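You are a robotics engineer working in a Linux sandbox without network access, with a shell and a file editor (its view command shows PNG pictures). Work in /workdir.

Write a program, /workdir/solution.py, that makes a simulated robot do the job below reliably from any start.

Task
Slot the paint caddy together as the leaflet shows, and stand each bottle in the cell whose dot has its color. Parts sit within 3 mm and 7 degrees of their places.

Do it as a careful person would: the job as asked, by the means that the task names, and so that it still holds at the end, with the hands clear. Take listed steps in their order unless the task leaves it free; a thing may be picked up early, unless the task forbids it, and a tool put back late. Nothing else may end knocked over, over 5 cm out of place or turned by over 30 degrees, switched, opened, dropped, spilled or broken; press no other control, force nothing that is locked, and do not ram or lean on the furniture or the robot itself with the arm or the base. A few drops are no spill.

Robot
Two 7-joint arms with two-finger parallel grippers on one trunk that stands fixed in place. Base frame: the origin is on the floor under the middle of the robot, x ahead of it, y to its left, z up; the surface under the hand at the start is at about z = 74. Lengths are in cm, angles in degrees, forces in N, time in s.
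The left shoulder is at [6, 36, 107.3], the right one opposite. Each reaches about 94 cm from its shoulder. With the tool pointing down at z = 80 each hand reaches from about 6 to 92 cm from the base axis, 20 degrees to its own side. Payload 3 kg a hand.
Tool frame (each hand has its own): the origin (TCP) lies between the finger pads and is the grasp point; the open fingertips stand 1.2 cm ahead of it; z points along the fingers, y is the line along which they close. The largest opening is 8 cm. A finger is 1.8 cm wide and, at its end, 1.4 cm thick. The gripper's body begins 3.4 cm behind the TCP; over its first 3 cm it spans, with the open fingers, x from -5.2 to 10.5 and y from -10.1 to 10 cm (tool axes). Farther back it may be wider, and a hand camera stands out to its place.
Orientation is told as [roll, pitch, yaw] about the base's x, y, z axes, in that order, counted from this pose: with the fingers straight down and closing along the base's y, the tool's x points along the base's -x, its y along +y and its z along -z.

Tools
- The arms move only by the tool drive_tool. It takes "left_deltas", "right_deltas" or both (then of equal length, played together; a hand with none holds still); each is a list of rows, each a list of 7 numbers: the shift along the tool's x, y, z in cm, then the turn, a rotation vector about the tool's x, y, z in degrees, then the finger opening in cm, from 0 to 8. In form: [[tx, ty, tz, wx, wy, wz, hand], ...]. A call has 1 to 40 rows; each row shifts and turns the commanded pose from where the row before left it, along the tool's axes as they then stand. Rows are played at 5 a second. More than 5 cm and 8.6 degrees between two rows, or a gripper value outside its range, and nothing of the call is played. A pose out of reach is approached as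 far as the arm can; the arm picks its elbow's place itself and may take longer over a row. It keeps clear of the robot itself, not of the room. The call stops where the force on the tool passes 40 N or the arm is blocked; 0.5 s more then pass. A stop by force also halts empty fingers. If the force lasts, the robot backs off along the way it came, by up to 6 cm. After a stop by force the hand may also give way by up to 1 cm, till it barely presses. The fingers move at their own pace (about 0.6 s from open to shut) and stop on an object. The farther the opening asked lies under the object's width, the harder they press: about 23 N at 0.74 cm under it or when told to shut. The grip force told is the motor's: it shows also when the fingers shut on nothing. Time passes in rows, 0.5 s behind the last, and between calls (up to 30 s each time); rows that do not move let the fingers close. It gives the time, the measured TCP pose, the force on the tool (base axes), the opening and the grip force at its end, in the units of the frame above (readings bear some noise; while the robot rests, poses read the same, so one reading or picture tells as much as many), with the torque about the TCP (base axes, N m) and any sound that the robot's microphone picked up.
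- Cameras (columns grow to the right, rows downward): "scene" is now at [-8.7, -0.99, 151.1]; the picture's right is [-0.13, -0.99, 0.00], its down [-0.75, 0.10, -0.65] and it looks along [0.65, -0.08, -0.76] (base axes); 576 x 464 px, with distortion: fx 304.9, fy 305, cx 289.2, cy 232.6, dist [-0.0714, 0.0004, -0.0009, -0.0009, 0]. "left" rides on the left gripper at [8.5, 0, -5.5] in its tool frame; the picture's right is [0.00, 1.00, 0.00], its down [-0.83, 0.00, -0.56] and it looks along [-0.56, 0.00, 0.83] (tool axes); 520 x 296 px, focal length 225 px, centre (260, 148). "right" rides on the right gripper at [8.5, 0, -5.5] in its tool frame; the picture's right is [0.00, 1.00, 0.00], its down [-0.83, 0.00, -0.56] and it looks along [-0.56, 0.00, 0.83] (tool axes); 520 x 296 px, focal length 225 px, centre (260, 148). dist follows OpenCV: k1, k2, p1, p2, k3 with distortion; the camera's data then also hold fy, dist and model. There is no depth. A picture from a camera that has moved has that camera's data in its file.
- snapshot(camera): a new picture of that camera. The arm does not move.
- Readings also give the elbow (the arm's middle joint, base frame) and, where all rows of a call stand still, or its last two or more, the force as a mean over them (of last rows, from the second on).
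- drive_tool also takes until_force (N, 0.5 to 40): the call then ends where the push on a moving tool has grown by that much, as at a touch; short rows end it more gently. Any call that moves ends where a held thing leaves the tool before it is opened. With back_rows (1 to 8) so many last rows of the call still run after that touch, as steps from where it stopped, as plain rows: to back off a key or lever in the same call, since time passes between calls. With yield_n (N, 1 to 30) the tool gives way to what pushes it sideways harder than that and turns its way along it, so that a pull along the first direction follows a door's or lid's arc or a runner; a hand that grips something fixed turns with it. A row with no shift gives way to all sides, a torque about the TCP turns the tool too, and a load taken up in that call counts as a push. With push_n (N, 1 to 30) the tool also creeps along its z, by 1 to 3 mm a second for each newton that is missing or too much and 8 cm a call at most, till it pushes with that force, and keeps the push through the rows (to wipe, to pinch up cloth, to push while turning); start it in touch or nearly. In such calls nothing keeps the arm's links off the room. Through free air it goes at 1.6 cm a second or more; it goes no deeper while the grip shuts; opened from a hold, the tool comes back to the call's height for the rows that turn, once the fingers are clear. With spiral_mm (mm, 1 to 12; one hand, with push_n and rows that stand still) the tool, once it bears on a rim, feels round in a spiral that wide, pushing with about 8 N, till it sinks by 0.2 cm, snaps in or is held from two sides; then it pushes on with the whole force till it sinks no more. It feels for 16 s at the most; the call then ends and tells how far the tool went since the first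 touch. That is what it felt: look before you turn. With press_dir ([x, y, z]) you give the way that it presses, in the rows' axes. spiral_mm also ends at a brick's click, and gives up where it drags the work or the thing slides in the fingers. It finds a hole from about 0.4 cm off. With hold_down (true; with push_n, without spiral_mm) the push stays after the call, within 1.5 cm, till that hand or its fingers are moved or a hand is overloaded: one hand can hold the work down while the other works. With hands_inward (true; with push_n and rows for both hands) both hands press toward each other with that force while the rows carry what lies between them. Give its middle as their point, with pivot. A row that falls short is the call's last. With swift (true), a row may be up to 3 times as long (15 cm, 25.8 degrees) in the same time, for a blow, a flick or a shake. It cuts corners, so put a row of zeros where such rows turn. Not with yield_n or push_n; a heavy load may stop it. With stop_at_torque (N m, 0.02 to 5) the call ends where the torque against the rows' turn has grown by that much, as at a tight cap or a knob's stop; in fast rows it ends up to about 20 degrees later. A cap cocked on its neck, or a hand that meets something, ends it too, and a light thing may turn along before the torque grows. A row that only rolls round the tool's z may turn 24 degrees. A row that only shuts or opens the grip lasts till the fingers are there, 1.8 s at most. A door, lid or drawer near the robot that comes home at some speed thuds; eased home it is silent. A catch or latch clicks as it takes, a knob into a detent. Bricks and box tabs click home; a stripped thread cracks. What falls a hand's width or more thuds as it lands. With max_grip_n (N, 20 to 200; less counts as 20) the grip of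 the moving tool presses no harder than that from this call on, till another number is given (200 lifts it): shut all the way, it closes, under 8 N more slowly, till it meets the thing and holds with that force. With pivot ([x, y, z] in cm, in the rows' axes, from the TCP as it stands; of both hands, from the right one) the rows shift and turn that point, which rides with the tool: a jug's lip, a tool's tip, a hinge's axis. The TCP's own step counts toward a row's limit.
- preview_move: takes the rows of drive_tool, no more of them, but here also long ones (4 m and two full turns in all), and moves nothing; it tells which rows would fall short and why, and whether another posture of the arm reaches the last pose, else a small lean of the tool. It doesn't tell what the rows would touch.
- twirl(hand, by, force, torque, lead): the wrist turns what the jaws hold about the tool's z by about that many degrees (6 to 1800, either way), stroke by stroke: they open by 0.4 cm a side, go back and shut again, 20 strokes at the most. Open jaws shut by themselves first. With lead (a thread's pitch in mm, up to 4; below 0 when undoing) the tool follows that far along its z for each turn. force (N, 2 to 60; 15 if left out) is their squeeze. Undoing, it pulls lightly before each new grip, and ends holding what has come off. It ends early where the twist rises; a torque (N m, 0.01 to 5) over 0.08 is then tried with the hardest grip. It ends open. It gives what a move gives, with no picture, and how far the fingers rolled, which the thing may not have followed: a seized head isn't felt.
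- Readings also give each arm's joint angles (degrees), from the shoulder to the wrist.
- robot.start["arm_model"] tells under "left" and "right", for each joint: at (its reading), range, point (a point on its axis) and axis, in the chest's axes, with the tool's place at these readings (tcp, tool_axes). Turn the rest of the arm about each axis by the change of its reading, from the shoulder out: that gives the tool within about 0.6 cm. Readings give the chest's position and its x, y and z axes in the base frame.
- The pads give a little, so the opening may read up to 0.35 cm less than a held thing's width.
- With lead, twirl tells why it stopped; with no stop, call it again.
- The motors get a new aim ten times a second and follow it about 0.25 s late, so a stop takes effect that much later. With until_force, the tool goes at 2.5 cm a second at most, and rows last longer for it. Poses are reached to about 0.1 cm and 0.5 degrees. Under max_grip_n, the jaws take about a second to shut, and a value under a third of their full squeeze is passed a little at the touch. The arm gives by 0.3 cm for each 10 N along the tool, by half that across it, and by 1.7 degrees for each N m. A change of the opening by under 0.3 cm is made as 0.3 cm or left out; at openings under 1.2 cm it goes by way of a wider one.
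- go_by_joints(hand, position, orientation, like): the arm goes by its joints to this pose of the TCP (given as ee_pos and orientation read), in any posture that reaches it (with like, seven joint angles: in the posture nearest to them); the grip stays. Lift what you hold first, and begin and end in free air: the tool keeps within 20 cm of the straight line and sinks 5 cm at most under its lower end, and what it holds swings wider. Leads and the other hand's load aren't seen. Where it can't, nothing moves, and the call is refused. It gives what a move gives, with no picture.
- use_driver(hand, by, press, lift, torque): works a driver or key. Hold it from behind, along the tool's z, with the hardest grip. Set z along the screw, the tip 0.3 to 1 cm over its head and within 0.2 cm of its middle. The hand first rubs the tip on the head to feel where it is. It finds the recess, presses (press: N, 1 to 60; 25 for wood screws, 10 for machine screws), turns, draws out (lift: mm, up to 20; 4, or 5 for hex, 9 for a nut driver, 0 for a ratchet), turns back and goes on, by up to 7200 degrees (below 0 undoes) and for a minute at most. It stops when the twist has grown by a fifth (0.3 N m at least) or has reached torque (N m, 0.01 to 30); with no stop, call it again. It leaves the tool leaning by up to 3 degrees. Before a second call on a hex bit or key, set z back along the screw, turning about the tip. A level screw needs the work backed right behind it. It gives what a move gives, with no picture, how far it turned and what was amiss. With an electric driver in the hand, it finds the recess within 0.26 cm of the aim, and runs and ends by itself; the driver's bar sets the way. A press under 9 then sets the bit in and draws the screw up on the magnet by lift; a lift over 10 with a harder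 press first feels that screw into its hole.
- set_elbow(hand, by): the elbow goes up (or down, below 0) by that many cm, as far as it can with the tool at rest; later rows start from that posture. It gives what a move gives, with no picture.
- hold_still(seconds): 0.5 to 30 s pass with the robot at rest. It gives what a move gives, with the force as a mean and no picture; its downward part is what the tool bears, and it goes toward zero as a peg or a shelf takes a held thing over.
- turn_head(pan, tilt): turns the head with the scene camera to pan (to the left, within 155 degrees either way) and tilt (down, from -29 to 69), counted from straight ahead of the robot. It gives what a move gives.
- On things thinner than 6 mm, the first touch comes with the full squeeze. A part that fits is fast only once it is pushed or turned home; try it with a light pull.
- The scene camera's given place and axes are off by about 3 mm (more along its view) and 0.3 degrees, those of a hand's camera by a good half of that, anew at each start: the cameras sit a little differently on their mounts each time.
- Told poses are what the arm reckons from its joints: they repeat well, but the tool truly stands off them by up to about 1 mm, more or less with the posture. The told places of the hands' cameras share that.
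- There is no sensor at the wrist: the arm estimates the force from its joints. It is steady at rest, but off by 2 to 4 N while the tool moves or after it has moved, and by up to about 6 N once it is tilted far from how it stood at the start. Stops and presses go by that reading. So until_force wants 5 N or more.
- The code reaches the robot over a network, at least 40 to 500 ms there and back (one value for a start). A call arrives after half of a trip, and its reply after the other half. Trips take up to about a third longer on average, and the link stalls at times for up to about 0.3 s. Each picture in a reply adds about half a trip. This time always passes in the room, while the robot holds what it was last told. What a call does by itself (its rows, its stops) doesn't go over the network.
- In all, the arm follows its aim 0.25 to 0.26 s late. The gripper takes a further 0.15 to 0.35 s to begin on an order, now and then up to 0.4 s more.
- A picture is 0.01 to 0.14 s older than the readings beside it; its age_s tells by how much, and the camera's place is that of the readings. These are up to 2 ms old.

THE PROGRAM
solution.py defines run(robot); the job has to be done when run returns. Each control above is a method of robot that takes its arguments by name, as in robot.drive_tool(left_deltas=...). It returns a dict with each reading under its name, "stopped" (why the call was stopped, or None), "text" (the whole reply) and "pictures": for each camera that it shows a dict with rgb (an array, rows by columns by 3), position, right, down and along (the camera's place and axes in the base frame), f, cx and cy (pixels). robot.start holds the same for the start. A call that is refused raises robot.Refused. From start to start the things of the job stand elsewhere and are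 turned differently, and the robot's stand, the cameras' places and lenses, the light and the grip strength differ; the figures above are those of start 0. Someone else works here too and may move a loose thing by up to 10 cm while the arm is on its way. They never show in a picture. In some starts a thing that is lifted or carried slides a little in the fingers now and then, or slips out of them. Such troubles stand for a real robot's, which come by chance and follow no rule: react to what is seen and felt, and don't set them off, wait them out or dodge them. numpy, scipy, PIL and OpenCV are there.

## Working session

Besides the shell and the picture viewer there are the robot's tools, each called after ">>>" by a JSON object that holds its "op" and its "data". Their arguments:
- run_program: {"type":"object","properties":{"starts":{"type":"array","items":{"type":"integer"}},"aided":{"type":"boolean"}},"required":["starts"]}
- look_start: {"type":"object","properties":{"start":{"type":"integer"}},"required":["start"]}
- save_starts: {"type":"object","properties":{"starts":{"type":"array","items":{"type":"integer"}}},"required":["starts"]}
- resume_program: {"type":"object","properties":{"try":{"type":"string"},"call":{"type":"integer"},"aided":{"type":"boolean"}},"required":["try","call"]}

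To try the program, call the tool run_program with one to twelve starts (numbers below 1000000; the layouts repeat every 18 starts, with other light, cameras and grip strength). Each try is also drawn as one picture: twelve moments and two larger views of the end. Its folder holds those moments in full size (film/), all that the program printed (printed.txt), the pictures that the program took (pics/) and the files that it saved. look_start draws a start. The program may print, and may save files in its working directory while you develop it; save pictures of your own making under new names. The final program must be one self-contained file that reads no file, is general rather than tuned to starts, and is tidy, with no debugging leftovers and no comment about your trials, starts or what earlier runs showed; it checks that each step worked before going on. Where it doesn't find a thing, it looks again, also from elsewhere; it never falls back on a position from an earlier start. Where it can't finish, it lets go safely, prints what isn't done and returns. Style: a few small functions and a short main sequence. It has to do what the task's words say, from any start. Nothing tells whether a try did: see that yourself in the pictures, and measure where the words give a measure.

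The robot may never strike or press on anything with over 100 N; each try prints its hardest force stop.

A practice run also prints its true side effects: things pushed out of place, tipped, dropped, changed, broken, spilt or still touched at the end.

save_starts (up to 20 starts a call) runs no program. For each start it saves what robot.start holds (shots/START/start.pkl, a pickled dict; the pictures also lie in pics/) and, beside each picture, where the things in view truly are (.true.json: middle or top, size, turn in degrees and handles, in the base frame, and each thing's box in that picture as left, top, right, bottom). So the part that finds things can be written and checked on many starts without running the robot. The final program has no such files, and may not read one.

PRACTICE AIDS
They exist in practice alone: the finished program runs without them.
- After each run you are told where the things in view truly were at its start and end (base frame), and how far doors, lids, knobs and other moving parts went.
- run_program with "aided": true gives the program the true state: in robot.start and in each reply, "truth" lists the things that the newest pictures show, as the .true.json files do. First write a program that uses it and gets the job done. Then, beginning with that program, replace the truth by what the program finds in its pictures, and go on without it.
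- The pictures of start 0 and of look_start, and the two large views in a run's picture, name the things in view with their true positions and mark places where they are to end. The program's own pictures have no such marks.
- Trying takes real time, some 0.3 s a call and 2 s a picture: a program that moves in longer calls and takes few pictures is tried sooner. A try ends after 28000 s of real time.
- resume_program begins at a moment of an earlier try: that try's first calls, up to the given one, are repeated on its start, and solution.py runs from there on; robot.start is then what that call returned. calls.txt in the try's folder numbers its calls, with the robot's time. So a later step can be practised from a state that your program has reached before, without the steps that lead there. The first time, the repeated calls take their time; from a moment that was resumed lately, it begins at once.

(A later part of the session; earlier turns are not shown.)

```bash
cd /workdir/dev && cat p1_geometry.py p2_shapes.py p3_vision.py
```

```text
"""Slots the paint caddy together and stands each bottle in the cell whose dot has its colour.

Lengths are in cm and angles in degrees. A pose is a 4 x 4 matrix in the robot's base frame.
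"""
import itertools
from collections import namedtuple

import cv2
import numpy as np
from scipy.optimize import linear_sum_assignment
from scipy.spatial.transform import Rotation

TABLE, MAT, FLOOR = 74.0, 74.9, 76.3    # heights of the table, the mat and the caddy's floor
PITCH, THICK, GROOVE, NOTCH = 4.4, 0.6, 0.8, 2.4
SLOTS = PITCH * np.arange(2.5, -3, -1)
CELLS = [(x * PITCH, y * PITCH) for x in (0.5, -0.5) for y in (2, 1, 0, -1, -2)]
X, Y, Z = np.eye(3)


class Trouble(Exception):
    """A step did not work."""


class NoWay(Trouble):
    """No hand can do a step as things stand."""


# ---------------------------------------------------------------- geometry

def pose(at=(0, 0, 0), turn=(0, 0, 0)):
    """The pose with this origin and rotation vector."""
    T = np.eye(4)
    T[:3, :3], T[:3, 3] = cv2.Rodrigues(np.radians(np.array(turn, float)))[0], at
    return T


def spin(axis, angle):
    return pose(turn=axis * angle)


def flat(x, y, z, yaw=0.0):
    return pose((x, y, z), Z * yaw)


def shifts(offsets):
    moves = np.tile(np.eye(4), (len(offsets), 1, 1))
    moves[:, :3, 3] = offsets
    return moves


def shifted(T, by):
    return pose(by) @ T


def apply(T, points):
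    return np.asarray(points, float) @ T[:3, :3].T + T[:3, 3]


def turn_of(T):
    return Rotation.from_matrix(T[:3, :3]).as_rotvec(degrees=True)


def yaw_of(T):
    return np.degrees(np.arctan2(T[1, 0], T[0, 0]))


def norm(v):
    return np.linalg.norm(v, axis=-1)


def unit(v):
    return v / (norm(v)[..., None] + 1e-9)


def grid(*axes):
    return np.stack(np.meshgrid(*axes, indexing='ij'), -1)


def block(*spans, step=0.4):
    """Points that fill the box with these spans along x, y and z."""
    return grid(*(np.linspace(a, b, int(np.ceil(abs(b - a) / step)) + 1) for a, b in spans)).reshape(-1, 3)


def rectangle(x, y, half_x, half_y):
    return np.array([(x + i * half_x, y + j * half_y, 0) for i, j in ((-1, -1), (1, -1), (1, 1), (-1, 1))])


def ring(radius, count, height=0.0):
    a = (np.arange(count) + 0.5) * 2 * np.pi / count
    return np.column_stack([radius * np.cos(a), radius * np.sin(a), np.full(count, height)])


def along(corners, step, margin=0.08):
    """Points on the sides of a closed outline, and each side's direction."""
    points, ways = [], []
    for a, b in zip(corners, np.roll(corners, -1, 0)):
        length = norm(b - a)
        count = max(1, int((length - 2 * margin) / step))
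        share = (margin + (length - 2 * margin) * (np.arange(count) + 0.5) / count) / length
        points.append(a + share[:, None] * (b - a))
        ways.append(np.tile((b - a) / length, (count, 1)))
    return np.vstack(points), np.vstack(ways)


inv = np.linalg.inv
DOWN = spin(Y, 180)


# ---------------------------------------------------------------- the things of the job
# A shape has a cloud of points, a gap(points) that is negative inside it, and an outline(eye):
# one row for each piece of edge, made by edges().

def edges(points, ways, outs, tones):
    """Rows of an edge's place, its direction, a way across it and how it brightens that way (0: unknown)."""
    table = np.empty((len(points), 10))
    table[:, :3], table[:, 3:6], table[:, 6:9], table[:, 9] = points, ways, outs, tones
    return table


def moved(T, table):
    return edges(apply(T, table[:, :3]), table[:, 3:6] @ T[:3, :3].T, table[:, 6:9] @ T[:3, :3].T, table[:, 9])


class Thing:
    """A shape at a pose. A bottle's seat is the cell that has its colour."""

    def __init__(self, shape, where):
        self.shape, self.pose, self.seat = shape, where, None

    @property
    def cloud(self):
        return apply(self.pose, self.shape.cloud)

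    @property
    def middle(self):
        return apply(self.pose, Z * self.shape.height / 2)

    @property
    def upright(self):
        return self.pose[2, 2] > 0.9

    def hides(self, points, eye, margin):
        """Whether the lines of sight from eye to the points pass through this thing."""
        T = inv(self.pose)
        points, eye = apply(T, points), apply(T, eye)
        rays = eye - points + 1e-9
        walls = (self.shape.bounds[:, None] + np.array([-margin, margin])[:, None, None] - points) / rays
        enter, leave = np.maximum(walls.min(0).max(1), 0), np.minimum(walls.max(0).min(1), 1)
        hit = enter < leave
        if hit.any():
            shares = np.linspace(enter[hit], leave[hit], 16, axis=1)[..., None]
            hit[hit] = self.shape.gap(points[hit, None] + shares * rays[hit, None]).min(1) < margin
        return hit


class Plate:
    """A flat part: x runs along it, y across it and z up from the middle of its lower edge."""

    def __init__(self, name, *halves):
        loops = [np.array([(x, 0, z) for x, z in half + [(-x, z) for x, z in half[::-1]]], float) for half in halves]
        self.name, self.corners = name, loops[0]
        self.length, self.height = np.ptp(self.corners[:, 0]), self.corners[:, 2].max()
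        self.bounds = np.array([self.corners.min(0) - Y * THICK / 2, self.corners.max(0) + Y * THICK / 2])
        self.points, self.ways = (np.vstack(column) for column in zip(*(along(loop, 0.3) for loop in loops)))
        self.outs = np.cross(Y, self.ways)
        self.top = np.ptp(self.corners[self.corners[:, 2] == self.height, 0])
        mask = cv2.fillPoly(np.zeros((900, 1400), np.uint8), [self._pixels(loop) for loop in loops], 1)
        self.distance = (cv2.distanceTransform(1 - mask, cv2.DIST_L2, 3) - cv2.distanceTransform(mask, cv2.DIST_L2, 3)) / 50
        cloud = np.vstack([block(*self.bounds.T, step=0.3), self.points + Y * THICK / 2, self.points - Y * THICK / 2])
        self.cloud = cloud[self.gap(cloud) < 0.03]

    @staticmethod
    def _pixels(points):
        return np.clip(points[..., ::2] * 50 + (700, 75), 0, (1399, 899)).round().astype(np.int32)

    def gap(self, points):
        column, row = np.moveaxis(self._pixels(points), -1, 0)
        return np.maximum(self.distance[row, column], np.abs(points[..., 1]) - THICK / 2)

    def outline(self, eye):
        """The cut rim is darker than whatever lies beside it, unless it faces up to the light."""
        rim, dark = np.sum(self.outs * unit(eye - self.points), 1) > 0.05, self.outs[:, 2] < 0.5
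        tables = []
        for side in (Y, -Y):
            points = self.points + side * THICK / 2
            if side @ eye > THICK / 2:
                tables.append(edges(points, self.ways, -self.outs, rim & dark))
            else:
                tables.append(edges(points, self.ways, side, dark)[rim])
        ways = unit(np.roll(self.corners, -1, 0) - self.corners)
        facing = np.sum(np.cross(Y, ways) * unit(eye - self.corners), 1) > 0.1
        folds = facing | np.roll(facing, 1)
        tables += [edges(self.corners + y * Y, Y, ways, 0)[folds] for y in (-0.16, -0.05, 0.05, 0.16)]
        return np.vstack(tables)


def notch(x, z, depth):
    """The corners of a notch with a bevelled mouth at height z, from left to right."""
    bevel = z + np.sign(depth) * 0.3
    return [(x - 0.5, z), (x - 0.35, bevel), (x - 0.35, z + depth),
            (x + 0.35, z + depth), (x + 0.35, bevel), (x + 0.5, z)]


COMB = [corner for x in SLOTS[2::-1] for corner in notch(x, 0, NOTCH)] + [(12.4, 0), (12.4, 4.6), (12.2, 4.8)]
DIVIDER = Plate('divider', [(5.9, 0), (5.9, 5.4), (5.72, 5.6)] + notch(PITCH, 5.6, -NOTCH)[::-1]
                + notch(0, 5.6, -NOTCH)[:2:-1])
SIDE = Plate('side', COMB)
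HANDLE = Plate('handle', COMB + [(10.05, 4.8), (6.95, 13.8), (6.55, 14.35), (5.9, 14.6)],
               [(3.05, 13), (3.95, 12.63), (4.3, 11.75), (3.95, 10.87), (3.05, 10.5)])


class Base:
    """The caddy's base: its origin is the middle of its top, and its slots run along x."""
    name, height = 'base', 0.0
    bounds = np.array([(-6.6, -13, MAT - FLOOR), (6.6, 13, 0)])
    cloud = block((-6.6, 6.6), (-13, 13), (0, 0), step=0.3)

    def __init__(self):
        shapes = [(rectangle(0, 0, 6.6, 13), 0.5, -1)] + [(rectangle(0, y, 5.95, 0.35), 0.3, 1) for y in SLOTS]
        shapes += [(ring(1.2, 16) + (x, y, 0), 1, 0) for x, y in CELLS]
        sides = [(*along(corners, step), tone) for corners, step, tone in shapes]
        self.table = np.vstack([edges(points, ways, np.cross(ways, Z), tone) for points, ways, tone in sides])

    def gap(self, points):
        return np.maximum(self.bounds[0] - points, points - self.bounds[1]).max(-1)

    def outline(self, eye):
        return self.table


class Bottle:
    """A paint bottle: z runs up its axis from its foot to its white cap."""
    name, height = 'bottle', 10.0
    bounds = np.array([(-1.7, -1.7, 0), (1.7, 1.7, 10)])

    def __init__(self):
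        self.cloud = np.vstack([ring(self.radius(z), 28, z) for z in np.linspace(0, 10, 31)]
                               + [ring(r, 12, z) for r in (0.1, 0.5, 0.9) for z in (0, 10)])

    @staticmethod
    def radius(z):
        return np.interp(z, (7.2, 8.1), (1.7, 1.25))

    def gap(self, points):
        return np.maximum(norm(points[..., :2]) - self.radius(points[..., 2]), np.abs(points[..., 2] - 5) - 5)

    def outline(self, eye):
        circles = [ring(1.7, 32, 0.35), ring(1.7, 16, 1.7), ring(1.7, 16, 4.35),
                   ring(1.25, 32, 8.15), ring(1.25, 40, 10), ring(0.95, 28, 10.05)]
        tables = [edges(points, np.cross(Z, points), points * (1, 1, 0), 0) for points in circles]
        heights = np.r_[0.5:7.1:0.3, 8.3:9.9:0.3]
        radii = self.radius(heights)
        for sign in (1, -1):
            a = np.arctan2(eye[1], eye[0]) + sign * np.arccos(radii / max(norm(eye[:2]), 1.7))
            outs = np.column_stack([np.cos(a), np.sin(a), 0 * a])
            tables.append(edges(outs * radii[:, None] + heights[:, None] * Z, Z, outs, 0))
        return np.vstack(tables)


BASE, BOTTLE = Base(), Bottle()


# ---------------------------------------------------------------- pictures

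CAMERA = pose((8.5, 0, -5.5), Y * -34.22) @ spin(Z, 90)
FINGER = [grid((-1.1, 1.1), (-0.1, 1.6), (-0.8, 1.4)).reshape(-1, 3),
          np.vstack([grid((-1.2, 1.2), (0.6, 1.7), [-0.5]), grid((-1.4, 1.4), (0.7, 3.0), [-3.6])]).reshape(-1, 3)]


class View:
    """A hand camera's picture, with the camera's pose and the pixels that the fingers hide."""

    def __init__(self, picture, mount, opening):
        self.rgb = cv2.GaussianBlur(picture['rgb'].astype(np.float32), (0, 0), 0.6)
        self.f, self.centre = picture['f'], np.array([picture['cx'], picture['cy']]) - 0.5
        told = np.eye(4)
        axes = np.column_stack([picture[k] for k in ('right', 'down', 'along')])
        told[:3, :3], told[:3, 3] = Rotation.from_matrix(axes).as_matrix(), picture['position']
        self.told, self.pose, self.tool = told, told @ mount, told @ inv(CAMERA)
        shade = np.log(cv2.GaussianBlur(self.rgb, (0, 0), 0.6) + 25)
        self.slopes = [cv2.Sobel(shade, -1, 1 - k, k, scale=1 / 8) for k in (0, 1)]
        self.free = np.zeros(self.rgb.shape[:2], np.uint8)
        self.free[3:-3, 3:-3] = 1
        for sign, part in itertools.product((1, -1), FINGER):
            corners = apply(self.tool, (part + Y * opening / 2) * (1, sign, 1))
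            cv2.fillConvexPoly(self.free, cv2.convexHull(self.project(corners).round().astype(np.int32)), 0)

    @property
    def eye(self):
        return self.pose[:3, 3]

    def project(self, points):
        p = (points - self.eye) @ self.pose[:3, :3]
        return np.clip(self.centre + self.f * p[..., :2] / np.maximum(p[..., 2:], 0.01), -5000, 5000)

    def read(self, pixels, image):
        at = pixels.reshape(-1, pixels.shape[-2], 2).astype(np.float32)
        values = cv2.remap(image, at, None, cv2.INTER_LINEAR, borderMode=cv2.BORDER_REPLICATE)
        return values.reshape(pixels.shape[:-1] + image.shape[2:])

    def colours(self, points):
        return self.read(self.project(points), self.rgb)

    def sees(self, points, things=(), margin=0.1):
        seen = self.read(self.project(points), self.free) > 0
        for thing in things:
            seen[seen] = ~thing.hides(points[seen], self.eye, margin)
        return seen


def outline_of(view, things, others):
    """The edges of the things that the view should show, given what else is in the way."""
    table = np.vstack([moved(t.pose, t.shape.outline(apply(inv(t.pose), view.eye))) for t in things])
    table = table[view.sees(table[:, :3], others)]
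    return table[view.sees(table[:, :3], things, -0.04)] if len(table) else table


def normals(view, table):
    """The way across each edge in the picture."""
    at, ahead, out = (view.project(table[:, :3] + 0.02 * way) for way in (0, table[:, 3:6], table[:, 6:9]))
    normal = unit(ahead - at)[:, ::-1] * (1, -1)
    return normal * np.where(np.sum(normal * (out - at), 1) < 0, -1, 1)[:, None]


def find_edges(view, table, span):
    """Seeks each edge within span pixels. Gives the pixels found, the normals there and how clear each edge is."""
    at, normal, tones = view.project(table[:, :3]), normals(view, table), table[:, 9:]
    steps = np.arange(-span - 1.25, span + 1.3, 0.25)
    line = view.read(at[:, None] + steps[:, None] * normal[:, None], view.rgb)
    change = line[:, 8:] - line[:, :-8]
    rise = np.where(tones != 0, tones * change.sum(-1) / 3 ** 0.5, norm(change))
    steps = steps[4:-4]
    peaks = (rise[:, 1:-1] >= rise[:, :-2]) & (rise[:, 1:-1] > rise[:, 2:])
    best = np.argmax(peaks * np.maximum(rise[:, 1:-1], 0) / (1 + (steps[1:-1] / span) ** 2), 1)
    rows = np.arange(len(at))
    a, b, c = (rise[rows, best + k] for k in range(3))
    offset = steps[best + 1] + 0.125 * np.clip((a - c) / np.minimum(a - 2 * b + c, -1e-6), -1, 1)
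    contrast = np.maximum(b, 0) / (norm(line[rows, best + 5]) + 25)
    return at + offset[:, None] * normal, normal, peaks[rows, best] * np.clip(contrast / 0.15 - 0.2, 0, 1)


def fit(things, views, spread, others=(), spans=(4, 2.5, 1.5, 1.5), mount=False):
    """Moves the things as one until their outline lies on the edges in the views.

    spread says how far the first may be off along and about its own axes. With mount, the camera's seat
    on the hand is corrected too. Gives the first thing's new pose and the share of the outline found."""
    spread = np.r_[spread, 0.3, [0.2] * 3 * mount, [0.25] * 3 * mount] + 1e-6
    start, seats = things[0].pose, [view.pose for view in views]
    state, share = np.zeros(len(spread)), 0.0

    def place(s):
        for view, seat in zip(views, seats):
            view.pose = seat @ pose(s[7:10], s[10:13]) if mount else seat
        return start @ pose(s[:3], s[3:6])

    def misses(s):
        T = place(s)
        return np.concatenate([np.sum((view.project(apply(T, points)) - pixels) * normal, 1) + s[6] * tone
                               for view, points, tone, pixels, normal, _ in found])

    for span in spans:
        T, found = place(state), []
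        for view in views:
            table = outline_of(view, [Thing(t.shape, T @ inv(start) @ t.pose) for t in things], others)
            if len(table) > 8:
                found.append((view, apply(inv(T), table[:, :3]), table[:, 9], *find_edges(view, table, span)))
        if not found:
            return start, 0.0
        clear, miss = np.concatenate([f[-1] for f in found]), misses(state)
        slope = np.column_stack([(misses(state + 1e-3 * d) - miss) / 1e-3 for d in np.eye(len(state))])
        step = np.zeros(len(state))
        for scale in span * np.array([0.8, 0.5, 0.35, 0.3]):
            weight = 2 * clear / (1 + ((miss + slope @ step) / scale) ** 2) ** 2
            step = -np.linalg.solve(slope.T * weight @ slope + np.diag(spread ** -2.0),
                                    slope.T * weight @ miss + state / spread ** 2)
        state += step
        share = np.sum(clear * (np.abs(miss + slope @ step) < 0.8)) / (len(clear) + 10)
    fit.rms = np.sqrt(np.sum(weight * (miss + slope @ step) ** 2) / (weight.sum() + 1e-9)); fit.state = state; fit.n = len(clear)  # DEV
    return place(state), share


def scan(thing, views, moves, others=(), costs=0):
    """The best of these small moves of a thing in its own frame, as a score and the moved thing."""
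    poses, total, count = thing.pose @ moves, np.zeros(len(moves)), 30
    for view in views:
        table = outline_of(view, [thing], others)
        table = table[::len(table) // 160 + 1]
        if len(table):
            points = apply(inv(thing.pose), table[:, :3]) @ poses[:, :3, :3].transpose(0, 2, 1) + poses[:, None, :3, 3]
            normal, at = normals(view, table), view.project(points)
            u, v = (view.read(at, slope) for slope in view.slopes)
            across, aside = u * normal[:, :1] + v * normal[:, 1:], u * normal[:, 1:] - v * normal[:, :1]
            rise = np.where(table[:, 9] != 0, table[:, 9] * across.sum(-1) / 3 ** 0.5, norm(across))
            total += np.clip((rise - norm(aside)) / 0.12, -0.3, 1).sum(1)
            count += len(table)
    scores = total / count - costs
    return scores.max(), Thing(thing.shape, poses[scores.argmax()])
```

```bash
cd /workdir/dev && cat p4_find.py p5_hand.py
```

```text
# ---------------------------------------------------------------- finding things on the table

CELL = 0.2
PLAN = grid(np.arange(15, 110, CELL), np.arange(-80, 65, CELL), [0])[:, :, 0]


def line_map(views, z):
    """A map of the edges that the views show at height z: complex numbers with twice the edge's direction."""
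    total, count = 0, 0
    for view in views:
        at = view.project(PLAN + Z * z)
        shade = np.log(view.read(at, view.rgb) + 25)
        seen = view.read(at, view.free) * np.minimum(35 / norm(PLAN + Z * z - view.eye), 1) ** 2
        slope = cv2.Sobel(shade, -1, 0, 1) + 1j * cv2.Sobel(shade, -1, 1, 0)
        doubled = -np.sum(slope ** 2, -1)
        total, count = total + seen * doubled / (np.abs(doubled) + 0.3), count + seen
    return total / (count + 1)


def matches(lines, points, ways, weights, z, count, yaws):
    """The poses at height z at which a flat figure of edges matches a line map best, the best first."""
    size = int(norm(points[:, :2]).max() / CELL) + 4
    parts = [cv2.GaussianBlur(part.astype(np.float32), (0, 0), 0.7) for part in (lines.real, lines.imag)]
    best, turn = np.full(lines.shape, -9, np.float32), np.zeros(lines.shape)
    for yaw in yaws:
        kernel = np.zeros((2 * size + 1,) * 2, complex)
        cells = (apply(spin(Z, yaw), points)[:, :2] / CELL).round().astype(int) + size
        np.add.at(kernel, tuple(cells.T), weights * ((ways[:, 0] + 1j * ways[:, 1]) * np.exp(1j * np.radians(yaw))) ** 2)
        match = sum(cv2.filter2D(part, -1, k.astype(np.float32)) for part, k in zip(parts, (kernel.real, kernel.imag)))
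        turn[match > best], best = yaw, np.maximum(match, best)
    peaks = np.argwhere(best == cv2.dilate(best, np.ones((9, 9))))
    peaks = peaks[np.argsort(-best[tuple(peaks.T)])[:count]]
    return [flat(*PLAN[i, j, :2], z, turn[i, j]) for i, j in peaks]


def find_base(views):
    """The base's pose and the share of its outline that shows there."""
    guesses = matches(line_map(views, FLOOR), BASE.table[:, :3], BASE.table[:, 3:6], 1, FLOOR, 4, range(-90, 90, 3))
    return max((fit([Thing(BASE, T)], views, [1, 1, 0.1, 0, 0, 3], spans=(6, 4, 2, 1.5)) for T in guesses),
               key=lambda result: result[1])


LYING = pose((-5, 0, 1.7), Y * 90)


def guesses(shape, views, lying):
    """Rough poses at which a thing of this shape may stand or lie, by the figure that it shows from above."""
    if shape is BOTTLE and lying:
        points, ways = (np.vstack(c) for c in zip(along(rectangle(-1, 0, 4, 1.85), 0.1), along(rectangle(4, 0, 1, 1.3), 0.1)))
        lines = line_map(views, (TABLE + MAT) / 2 + 1.7)
        return [shifted(T, Z * z) @ LYING for T in matches(lines, points, ways, 1, 0, 40, range(0, 360, 5)) for z in (TABLE, MAT)]
    if shape is BOTTLE:
        points = np.vstack([ring(1.25, 60), ring(0.95, 40)])
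        return [T for z in (TABLE, MAT) for T in matches(line_map(views, z + 10), points, unit(np.cross(Z, points)), 1, z, 25, [0])]
    rim = grid(np.arange(-shape.top / 2 - 2, shape.top / 2 + 2.01, 0.1), (-THICK / 2, THICK / 2), [0]).reshape(-1, 3)
    weights = np.where(np.abs(rim[:, 0]) < shape.top / 2, 1, -1)
    return matches(line_map(views, MAT + shape.height), rim, np.tile(X, (len(rim), 1)), weights, MAT, 60, range(-90, 90, 2))


def tint(colour, white):
    """A colour's hue and lightness next to a white that lies in the same light."""
    ratio = np.minimum(colour / (white + 1), 1.2)
    return np.r_[(ratio - ratio.mean()) / (ratio.max() + 0.15), 0.7 * ratio.mean()]


def dot_tints(base, views):
    spots = [apply(base, ring(0.6, 8) + (x, y, 0)) for x, y in CELLS]
    colours = np.array([np.median(np.vstack([view.colours(p)[view.sees(p)] for view in views]), 0) for p in spots])
    return np.array([tint(colour, colours[colours.min(1).argmax()]) for colour in colours])


def paint(bottle, views, others):
    """The tint of a bottle's body, or None if no view shows it with a white cap."""
    tints = []
    for view in views:
        eye = apply(inv(bottle.pose), view.eye)
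        turns = [bottle.pose @ spin(Z, np.degrees(np.arctan2(eye[1], eye[0])) + a) for a in (-30, -10, 10, 30)]
        body, cap = (np.vstack([apply(T, block((r, r), (0, 0), span)) for T in turns])
                     for r, span in ((1.7, (5, 6.8)), (1.25, (8.4, 9.4))))
        body, cap = (view.colours(p)[view.sees(p, others)] for p in (body, cap))
        if norm(eye[:2]) > 6 and min(len(body), len(cap)) > 8:
            white = np.median(cap, 0)
            tints.append(np.r_[tint(np.median(body, 0), white), white.min() / white.max()])
    return np.median(tints, 0) if tints else None


def seek(thing, views, others, reach):
    """The thing moved level, by up to reach along its x, to where the views show it best, with the score."""
    steps = grid(np.arange(-reach, reach + 0.01, 0.3), np.arange(-0.9, 0.91, 0.3), [0]).reshape(-1, 3)
    return scan(thing, views, shifts(steps if thing.upright else steps @ LYING[:3, :3]), others)


def refine(thing, views, others):
    """How surely the views show a thing near this pose, and the thing where they show it."""
    thing = seek(thing, views, others, 0.9)[1]
    spread = [0.4, 0.4, 0.1, 0, 0, 2] if thing.upright else [0.15, 0.4, 0.4, 4, 0, 0]
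    T, share = fit([thing], views, spread, others, spans=(3, 2, 1.5))
    score, thing = scan(Thing(thing.shape, T), views, np.eye(4)[None], others)
    refine.last = '%.2f %.2f' % (score, share)  # DEV
    return min(score, share), thing


def overlap(thing, others):
    """Whether a thing reaches into any of the others."""
    return any(other.shape.gap(apply(inv(other.pose), thing.cloud[::3])).min() < -0.15
               for other in others if norm(other.middle - thing.middle) < 26)


def find(shape, count, views, known, lying=False):
    """Up to so many things of this shape, other than the known ones."""
    rough = [seek(Thing(shape, T), views, (), 0.9 if shape is BOTTLE else 3) for T in guesses(shape, views, lying)]
    tried, found = [], []
    for _, thing in sorted(rough, key=lambda result: -result[0]):
        fresh = all(norm(thing.middle - place) > 0.7 for place, _, _ in tried)
        if len(tried) < count + 14 and fresh and not overlap(thing, known):
            tried.append((thing.middle, *refine(thing, views, known)))
    for _, sure, thing in sorted(tried, key=lambda result: -result[1]):
        if len(found) < count and sure > (0.5 if lying else 0.33 if shape is BOTTLE else 0.4) and not overlap(thing, known + found):
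            found.append(thing)
    note('find', shape.name, lying, len(found), 'of', count, np.array(sorted((t[1] for t in tried), reverse=True)[:count + 2]))  # DEV
    return found


# ---------------------------------------------------------------- the hands

def shell(*spans, step):
    """Points on the faces of a box."""
    points = block(*spans, step=step)
    return points[np.any(np.isclose(points[..., None], np.array(spans)), (1, 2))]


BODY = np.vstack([shell(*box, step=0.7) for box in (
    ((-1.8, 1.8), (-10, 10), (-6, -3.4)), ((-3, 3), (-10, 10), (-10, -6)), ((-5.2, -2.8), (-1.6, 1.6), (-8.3, -4.2)),
    ((3, 8), (-1.5, 1.5), (-10, -6.4)), ((7.6, 11), (-2.2, 2.2), (-8.3, -4.8)), ((-6, 6), (-6, 6), (-14, -11)))])
JAW = np.vstack([shell(*box, step=0.4) for box in (
    ((-0.9, 0.9), (0, 1.4), (-0.6, 1.2)), ((-1, 1), (0.5, 2.1), (-2, -0.6)), ((-1.2, 1.2), (0.5, 2.8), (-3.4, -2)))])


def hand_cloud(opening):
    return np.vstack([BODY] + [(JAW + Y * opening / 2) * (1, sign, 1) for sign in (1, -1)])


class Relief:
    """A map of how high some things reach, widened and raised by each of three margins."""

    def __init__(self, things, ground=MAT):
        heights = np.full(PLAN.shape[:2], ground, np.float32)
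        for cloud in (thing.cloud for thing in things):
            np.maximum.at(heights, self.cells(cloud), cloud[:, 2])
        discs = {m: cv2.getStructuringElement(cv2.MORPH_ELLIPSE, (2 * round(m / CELL) + 1,) * 2) for m in (0.2, 0.6, 1.6)}
        self.maps = {margin: cv2.dilate(heights, disc) + margin for margin, disc in discs.items()}

    @staticmethod
    def cells(points):
        return tuple(np.clip((points[:, :2] - PLAN[0, 0, :2]) / CELL + 0.5, 0, np.subtract(PLAN.shape[:2], 1)).astype(int).T)

    def lift(self, points, margin):
        """How far the points have to rise to keep that margin."""
        return (self.maps[margin][self.cells(points)] - points[:, 2]).max()

    def crowding(self, points):
        """A cost for coming near the things; infinite for touching them."""
        if self.lift(points, 0.2) > 0:
            return np.inf
        return 2 * np.clip(self.lift(points, 0.6), 0, 1) + 0.5 * np.clip(self.lift(points, 1.6), 0, 1)


class Hand:
    """One arm with its gripper and camera."""

    def __init__(self, robot, side):
        self.robot, self.side, self.sign = robot, side, 1 if side == 'left' else -1
        self.reply, self.opening, self.mount = robot.start, 8.0, np.eye(4)
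        self.pose, self.load, self.taken, self.change = self.measured, None, None, None
        joint = self.reply['arm_model'][side]['point'][0]
        self.shoulder = self.reply['chest position'] + joint @ np.array(self.reply['chest axes'])

    @property
    def measured(self):
        T = np.eye(4)
        T[:3, :3] = Rotation.from_euler('xyz', self.reply[self.side + '_orientation'], degrees=True).as_matrix()
        return shifted(T @ DOWN, self.reply[self.side + '_ee_pos'])

    @property
    def width(self):
        return self.reply[self.side + '_width']

    @property
    def held(self):
        return Thing(self.load.shape, self.pose @ self.load.pose)

    def angles(self, T):
        """A tool pose's tilt as a rotation vector, its yaw, and the yaw in the middle of the wrist's range."""
        tilt = unit(np.cross(T[:3, 2], Z)) * np.degrees(np.arccos(np.clip(-T[2, 2], -1, 1)))
        way = T[:3, 3] - self.shoulder
        middle = np.degrees(np.arctan2(way[1], way[0])) - 45 * self.sign
        return tilt, middle + (yaw_of(pose(turn=-tilt) @ T @ DOWN) - middle + 180) % 360 - 180, middle

    def stretch(self, T):
        """How far the wrist is from the shoulder at a tool pose, or on rising from it."""
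        arms = T[:3, 3] - 21 * T[:3, 2] + np.outer((0, 10), Z) - self.shoulder
        return np.hypot(arms @ T[:3, 2], norm(np.cross(arms, T[:3, 2])) - 8.8).max()

    def effort(self, T):
        """A cost for reaching a tool pose; infinite out of reach."""
        stretch, (_, yaw, middle) = self.stretch(T), self.angles(T)
        if not 30 < stretch < 71.5 or abs(yaw - middle) > 148:
            return np.inf
        return max(stretch - 66, 0) ** 2 / 8 + stretch / 50 + ((yaw - middle) / 150) ** 2

    def drive(self, rows, **options):
        """Plays rows and tells why they were cut short, if they were."""
        for k in range(0, len(rows), 40):
            part = [[float(v) for v in (*row, self.opening)] for row in rows[k:k + 40]]
            self.reply = self.robot.drive_tool(**{self.side + '_deltas': part}, **options)
            if self.reply['stopped']:
                self.pose = self.measured
                break
        if self.load and self.width < 0.15:
            name, self.load = self.load.shape.name, None
            raise Trouble(f'the {name} slipped out of the fingers')
        return self.reply['stopped']

    def move(self, *goals, step=4.0, until_force=None):
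        """Goes straight from goal to goal. With until_force, tells whether a touch ended the move."""
        rows = []
        for goal in goals:
            shift, turn = goal[:3, 3] - self.pose[:3, 3], turn_of(inv(self.pose) @ goal)
            count = int(np.ceil(max(norm(shift) / step, norm(turn) / 8, 1e-3)))
            rows += [np.r_[shift @ (self.pose @ pose(turn=turn * k / count))[:3, :3], turn] / count for k in range(count)]
            self.pose = goal
        if until_force:
            return bool(self.drive(rows, until_force=until_force))
        if self.drive(rows + [np.zeros(6)] * 2):
            raise Trouble(f'the {self.side} hand was stopped on its way')
        return False

    def travel(self, goal, relief):
        """Goes up, across and down to a goal, clear of what the relief holds."""
        a, b = (np.r_[T[:3, 3], np.hstack(self.angles(T)[:2])] for T in (self.pose, goal))
        count = int(max(norm((b - a)[:2]) / 3, norm((b - a)[3:]) / 7)) + 2
        path = [pose(s[:3], s[3:6]) @ spin(Z, s[6]) @ DOWN for s in np.linspace(a, b, count)]
        points = np.vstack([hand_cloud(max(self.opening, self.width))] + ([self.load.cloud] if self.load else []))
        level = max(T[2, 3] + relief.lift(apply(T, points), 1.6) for T in path)
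        heights = np.linspace(max(level, a[2]), max(level, b[2]), count)
        self.move(*(shifted(T, Z * (z - T[2, 3])) for T, z in zip(path, heights)), goal)

    def grip(self, opening):
        self.opening = opening
        self.drive([np.zeros(6)])

    def look(self):
        view = View(self.robot.snapshot(camera=self.side)['pictures'][self.side], self.mount, self.width)
        self.pose = view.tool
        return view
```

```bash
cd /workdir/dev && cat p6_bench.py p7_plan.py
```

```text
# ---------------------------------------------------------------- what is known of the table

def tool(x, y, z, yaw=0.0, pitch=0.0):
    return flat(x, y, z, yaw) @ spin(Y, pitch) @ DOWN


class Bench:
    """The caddy as far as it is built, the parts that are still loose, and the two hands."""

    def __init__(self, robot):
        self.hands = Hand(robot, 'left'), Hand(robot, 'right')
        self.base, self.dots, self.area, self.racks = None, None, None, None
        self.loose, self.filled, self.known = [], [], False
        self.seats = ([Thing(DIVIDER, flat(0, y, -GROOVE)) for y in SLOTS[::-1]]
                      + [Thing(SIDE, flat(x, 0, 0, 90)) for x in (PITCH, -PITCH)] + [Thing(HANDLE, flat(0, 0, 0, 90))]
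                      + [Thing(BOTTLE, flat(x, y, 0)) for x, y in CELLS])

    @property
    def caddy(self):
        return [Thing(BASE, self.base)] + [Thing(seat.shape, self.base @ seat.pose) for seat in self.filled]

    def things(self, *but):
        return [thing for thing in self.caddy + self.loose if thing not in but]

    def open_seats(self, shape=None):
        return [seat for seat in self.seats if seat not in self.filled and shape in (None, seat.shape)]

    def inside(self, point):
        """How far a point lies inside the rectangle that the parts on the mat took up at first."""
        return np.min(np.minimum(point[..., :2] - self.area[0], self.area[1] - point[..., :2]), -1)

    def relief(self, *but):
        """The heights of all else; while nothing is known, as high as the finished caddy."""
        return Relief(self.things(*but)) if self.known else Relief([], FLOOR + HANDLE.height)

    def park(self, hand):
        goal = tool(46, 44 * hand.sign, 106)
        if norm(hand.pose[:3, 3] - goal[:3, 3]) > 1:
            hand.travel(goal, self.relief())

    def call(self, hand, goal):
        """Brings a hand to a goal, with the other one out of the way."""
        self.park(self.hands[hand is self.hands[0]])
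        hand.travel(goal, self.relief())

    def look_from(self, hand, x, y, z, yaw=0.0, pitch=0.0):
        """A view from a place told from the base's middle, or from as near to it as the arm comes."""
        goal = tool(self.base[0, 3] + x, self.base[1, 3] + y, z, 0, pitch)
        middle = hand.angles(goal)[2]
        goal = tool(*goal[:3, 3], np.clip(yaw, middle - 140, middle + 140), pitch)
        while hand.stretch(goal) > 69:
            goal = shifted(goal, unit(hand.shoulder - goal[:3, 3]) * (1, 1, 0))
        self.call(hand, goal)
        return hand.look()

    def locate(self):
        """Finds the base from high up, and on it how each camera sits on its hand."""
        for x in (46, 58, 36):
            for hand in self.hands:
                hand.travel(tool(x, 24 * hand.sign, 112), self.relief())
            self.base, share = find_base([hand.look() for hand in self.hands])
            note('base', rel(self.base), share)  # DEV
            if share > 0.5:
                break
        else:
            raise Trouble('the base was not found')
        for hand in self.hands[::-1]:
            views = [self.look_from(hand, -6, 0, 96, yaw) for yaw in (70 * hand.sign, -80 * hand.sign, 0)]
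            level = flat(*self.base[:2, 3], FLOOR, yaw_of(self.base))
            self.base, share = fit([Thing(BASE, level)], views, [1, 1, 0, 0, 0, 3], spans=(6, 4, 2.5, 1.5, 1.5), mount=True)
            if share < 0.5:
                raise Trouble('the base was not seen clearly')
            hand.mount, self.dots = inv(views[0].told) @ views[0].pose, dot_tints(self.base, views)
            note('mount', rel(hand.mount), 'base', rel(self.base), share)  # DEV

    def survey(self, shift=0.0):
        """Looks over the table and finds the parts that are not yet in their seats."""
        left, right = self.hands
        self.loose, self.known = [], False
        views = [self.look_from(hand, x + shift, y - shift, z, yaw, pitch) for hand, x, y, z, yaw, pitch in (
            (left, -4, 2, 100, 0, -10), (left, 0, 24, 100, 75, 0), (left, -4, 27, 100, 0, 0), (left, 0, 32, 100, -80, 0),
            (right, -12, 0, 104, 0, 10), (right, -12, -22, 104, 0, 10), (right, 4, -24, 104, 0, 0),
            (right, 4, -42, 104, 0, 0), (right, -10, -42, 104, 0, 10))]
        for shape, lying in ((HANDLE, False), (DIVIDER, False), (SIDE, False), (BOTTLE, False), (BOTTLE, True)):
            missing = len(self.open_seats(shape)) - sum(thing.shape is shape for thing in self.loose)
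            if missing:
                self.loose += find(shape, missing, views, self.things(), lying)
        self.match_paints(views)
        self.known = True
        if self.area is None:
            feet = np.vstack([thing.cloud for thing in self.things() if thing.upright and thing.pose[2, 3] > MAT - 0.4])
            self.area = feet[:, :2].min(0), feet[:, :2].max(0)
            self.racks = np.vstack([thing.cloud[::20] for thing in self.loose if thing.shape is not BOTTLE])

    def match_paints(self, views):
        """Gives each loose bottle the open cell whose dot is most like its paint."""
        tints = {thing: paint(thing, views, self.things(thing)) for thing in self.loose if thing.shape is BOTTLE}
        bottles, seats = [thing for thing in tints if tints[thing] is not None], self.open_seats(BOTTLE)
        if bottles:
            dots = self.dots[[self.seats[-len(CELLS):].index(seat) for seat in seats]]
            unlike = norm(np.array([tints[bottle][:4] for bottle in bottles])[:, None] - dots)
            for i, j in zip(*linear_sum_assignment(unlike ** 2)):
                bottles[i].seat = seats[j]
            note('paints', [(self.seats.index(b.seat) - 9, *(b.middle - self.base[:3, 3])[:2].round().astype(int).tolist()) for b in bottles], unlike[linear_sum_assignment(unlike ** 2)])  # DEV

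    def follow_caddy(self, view, others):
        """Corrects the caddy's pose by a close view."""
        self.base = flat(*self.base[:2, 3], FLOOR, yaw_of(self.base))
        T, share = fit(self.caddy, [view], [0.4, 0.4, 0.12, 0.15, 0.15, 1], others)
        note('  caddy', rel(inv(self.base) @ T), '%.2f n %d' % (share, fit.n))  # DEV
        if share < 0.3:
            raise Trouble('the caddy is not where it was')
        self.base = T


# ---------------------------------------------------------------- planning a grip

Grip = namedtuple('Grip', 'cost pose width slack')    # the tool's pose in a thing's frame, and the room between the pads
Plan = namedtuple('Plan', 'cost hand grip start goal')


def top_grips(shape):
    """The ways to hold an upright thing by its top."""
    spots = {BOTTLE: [0], DIVIDER: [0, 2.2, -2.2], SIDE: [0, 4.4, -4.4, 8.8, -8.8], HANDLE: [0, 4.5, -4.5]}[shape]
    depth, width = (0.6, 2.5) if shape is BOTTLE else (0.8, THICK)
    return [Grip(abs(x) / 5 + (tilt / 20) ** 2, pose((x, 0, shape.height - depth), Y * tilt) @ DOWN, width, 2.0)
            for x in spots for tilt in range(-48, 49, 12)]


def body_grips(heights, tilts, flips):
    """Ways to hold a lying bottle by its body, with the wrist leaning toward the cap by tilt."""
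    return [Grip((tilt / 20) ** 2, pose(Z * height, Y * (tilt + 90)) @ spin(Z, flip), 3.4, 1.4)
            for height in heights for tilt in tilts for flip in flips]


def alike(shape, T):
    """The poses in which an upright thing looks the same."""
    return [T @ spin(Z, yaw) for yaw in range(0, 360, 30 if shape is BOTTLE else 180)]


def upright_starts(thing):
    """The poses in which an upright thing can be taken; a plate may be pulled a little askew, at a cost."""
    top = pose(Z * thing.shape.height)
    leans = (0,) if thing.shape is BOTTLE else (0, 4, -4, 7, -7, 10, -10)
    return [(abs(lean), T @ top @ spin(X, lean) @ inv(top)) for T in alike(thing.shape, thing.pose) for lean in leans]


def movable(bench, but):
    return [thing for thing in bench.loose if thing.shape is BOTTLE and thing.upright and thing is not but]


def plan(bench, thing, grips, starts, goals):
    """The cheapest way to take a thing from one of the starts to one of the goals, which come with costs."""
    fixed = Relief(bench.things(thing, *movable(bench, thing)), min(MAT, thing.cloud[:, 2].min()))
    bottles = Relief(movable(bench, thing), TABLE - 2)

    def cheapest(hand, grip, poses, opening):
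        best, cloud = (np.inf, None), hand_cloud(opening)
        for cost, T in sorted(((cost + hand.effort(T @ grip.pose), T) for cost, T in poses), key=cost_of):
            if cost >= best[0]:
                break
            points = apply(T @ grip.pose, cloud)
            cost += fixed.crowding(points) + (8 if bottles.lift(points, 0.6) > 0 else bottles.crowding(points))
            best = min(best, (cost, T), key=cost_of)
        return best

    best = Plan(np.inf, None, None, None, None)
    for grip in sorted(grips, key=cost_of):
        if grip.cost < best.cost and thing.shape.gap(apply(grip.pose, BODY)).min() > 0.4:
            for hand in bench.hands:
                pick, start = cheapest(hand, grip, starts, grip.width + grip.slack)
                put, goal = cheapest(hand, grip, goals, grip.width + 0.6)
                best = min(best, Plan(grip.cost + pick + put, hand, grip, start, goal), key=cost_of)
    if best.hand is None:
        raise NoWay(f'no hand can move the {thing.shape.name} as it should')
    return best


def cost_of(choice):
    return choice[0]


def in_the_way(bench, thing, way):
    """The loose bottles that the hand would touch where it takes or leaves a thing."""
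    points = np.vstack([apply(T @ way.grip.pose, hand_cloud(way.grip.width + slack))
                        for T, slack in ((way.start, way.grip.slack), (way.goal, 0.6))])
    return [bottle for bottle in movable(bench, thing) if Relief([bottle], TABLE - 2).lift(points, 0.6) > 0]


def free_spots(bench, thing, count):
    """The roomiest places on the mat, with costs. While plates are missing, the hands need room round the caddy."""
    offsets = grid(np.arange(-16, 17, 2.0), np.arange(-40, 41, 2.0), [0]).reshape(-1, 3)
    spots = bench.base[:3, 3] + offsets[np.abs(offsets[:, 1]) > (23 if bench.open_seats(HANDLE) else 17)]
    spots = spots[(bench.inside(spots) > 1) & (norm(spots - bench.racks[:, None]).min(0) > 5)]
    room = norm(np.vstack([other.cloud[::7] for other in bench.things(thing)])[:, None, :2] - spots[:, :2]).min(0)
    costs = np.maximum(12 - room, 0) + np.maximum(7 - bench.inside(spots), 0) / 2 + norm(spots - thing.middle) / 20
    return [(costs[k], flat(*spots[k, :2], MAT)) for k in np.argsort(costs)[:count] if room[k] > 4]


def standing_goals(bench, thing):
    return [(cost, T) for cost, spot in free_spots(bench, thing, 6) for T in alike(thing.shape, spot)]


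def seat_goals(bench, seat):
    """The poses in which a thing may be let go in its seat; a bottle may slide the last bit down its cell."""
    drops = (0, 0.7, 1.4, 2.1) if seat.shape is BOTTLE else (0,)
    return [(drop, shifted(T, Z * drop)) for T in alike(seat.shape, bench.base @ seat.pose) for drop in drops]
```

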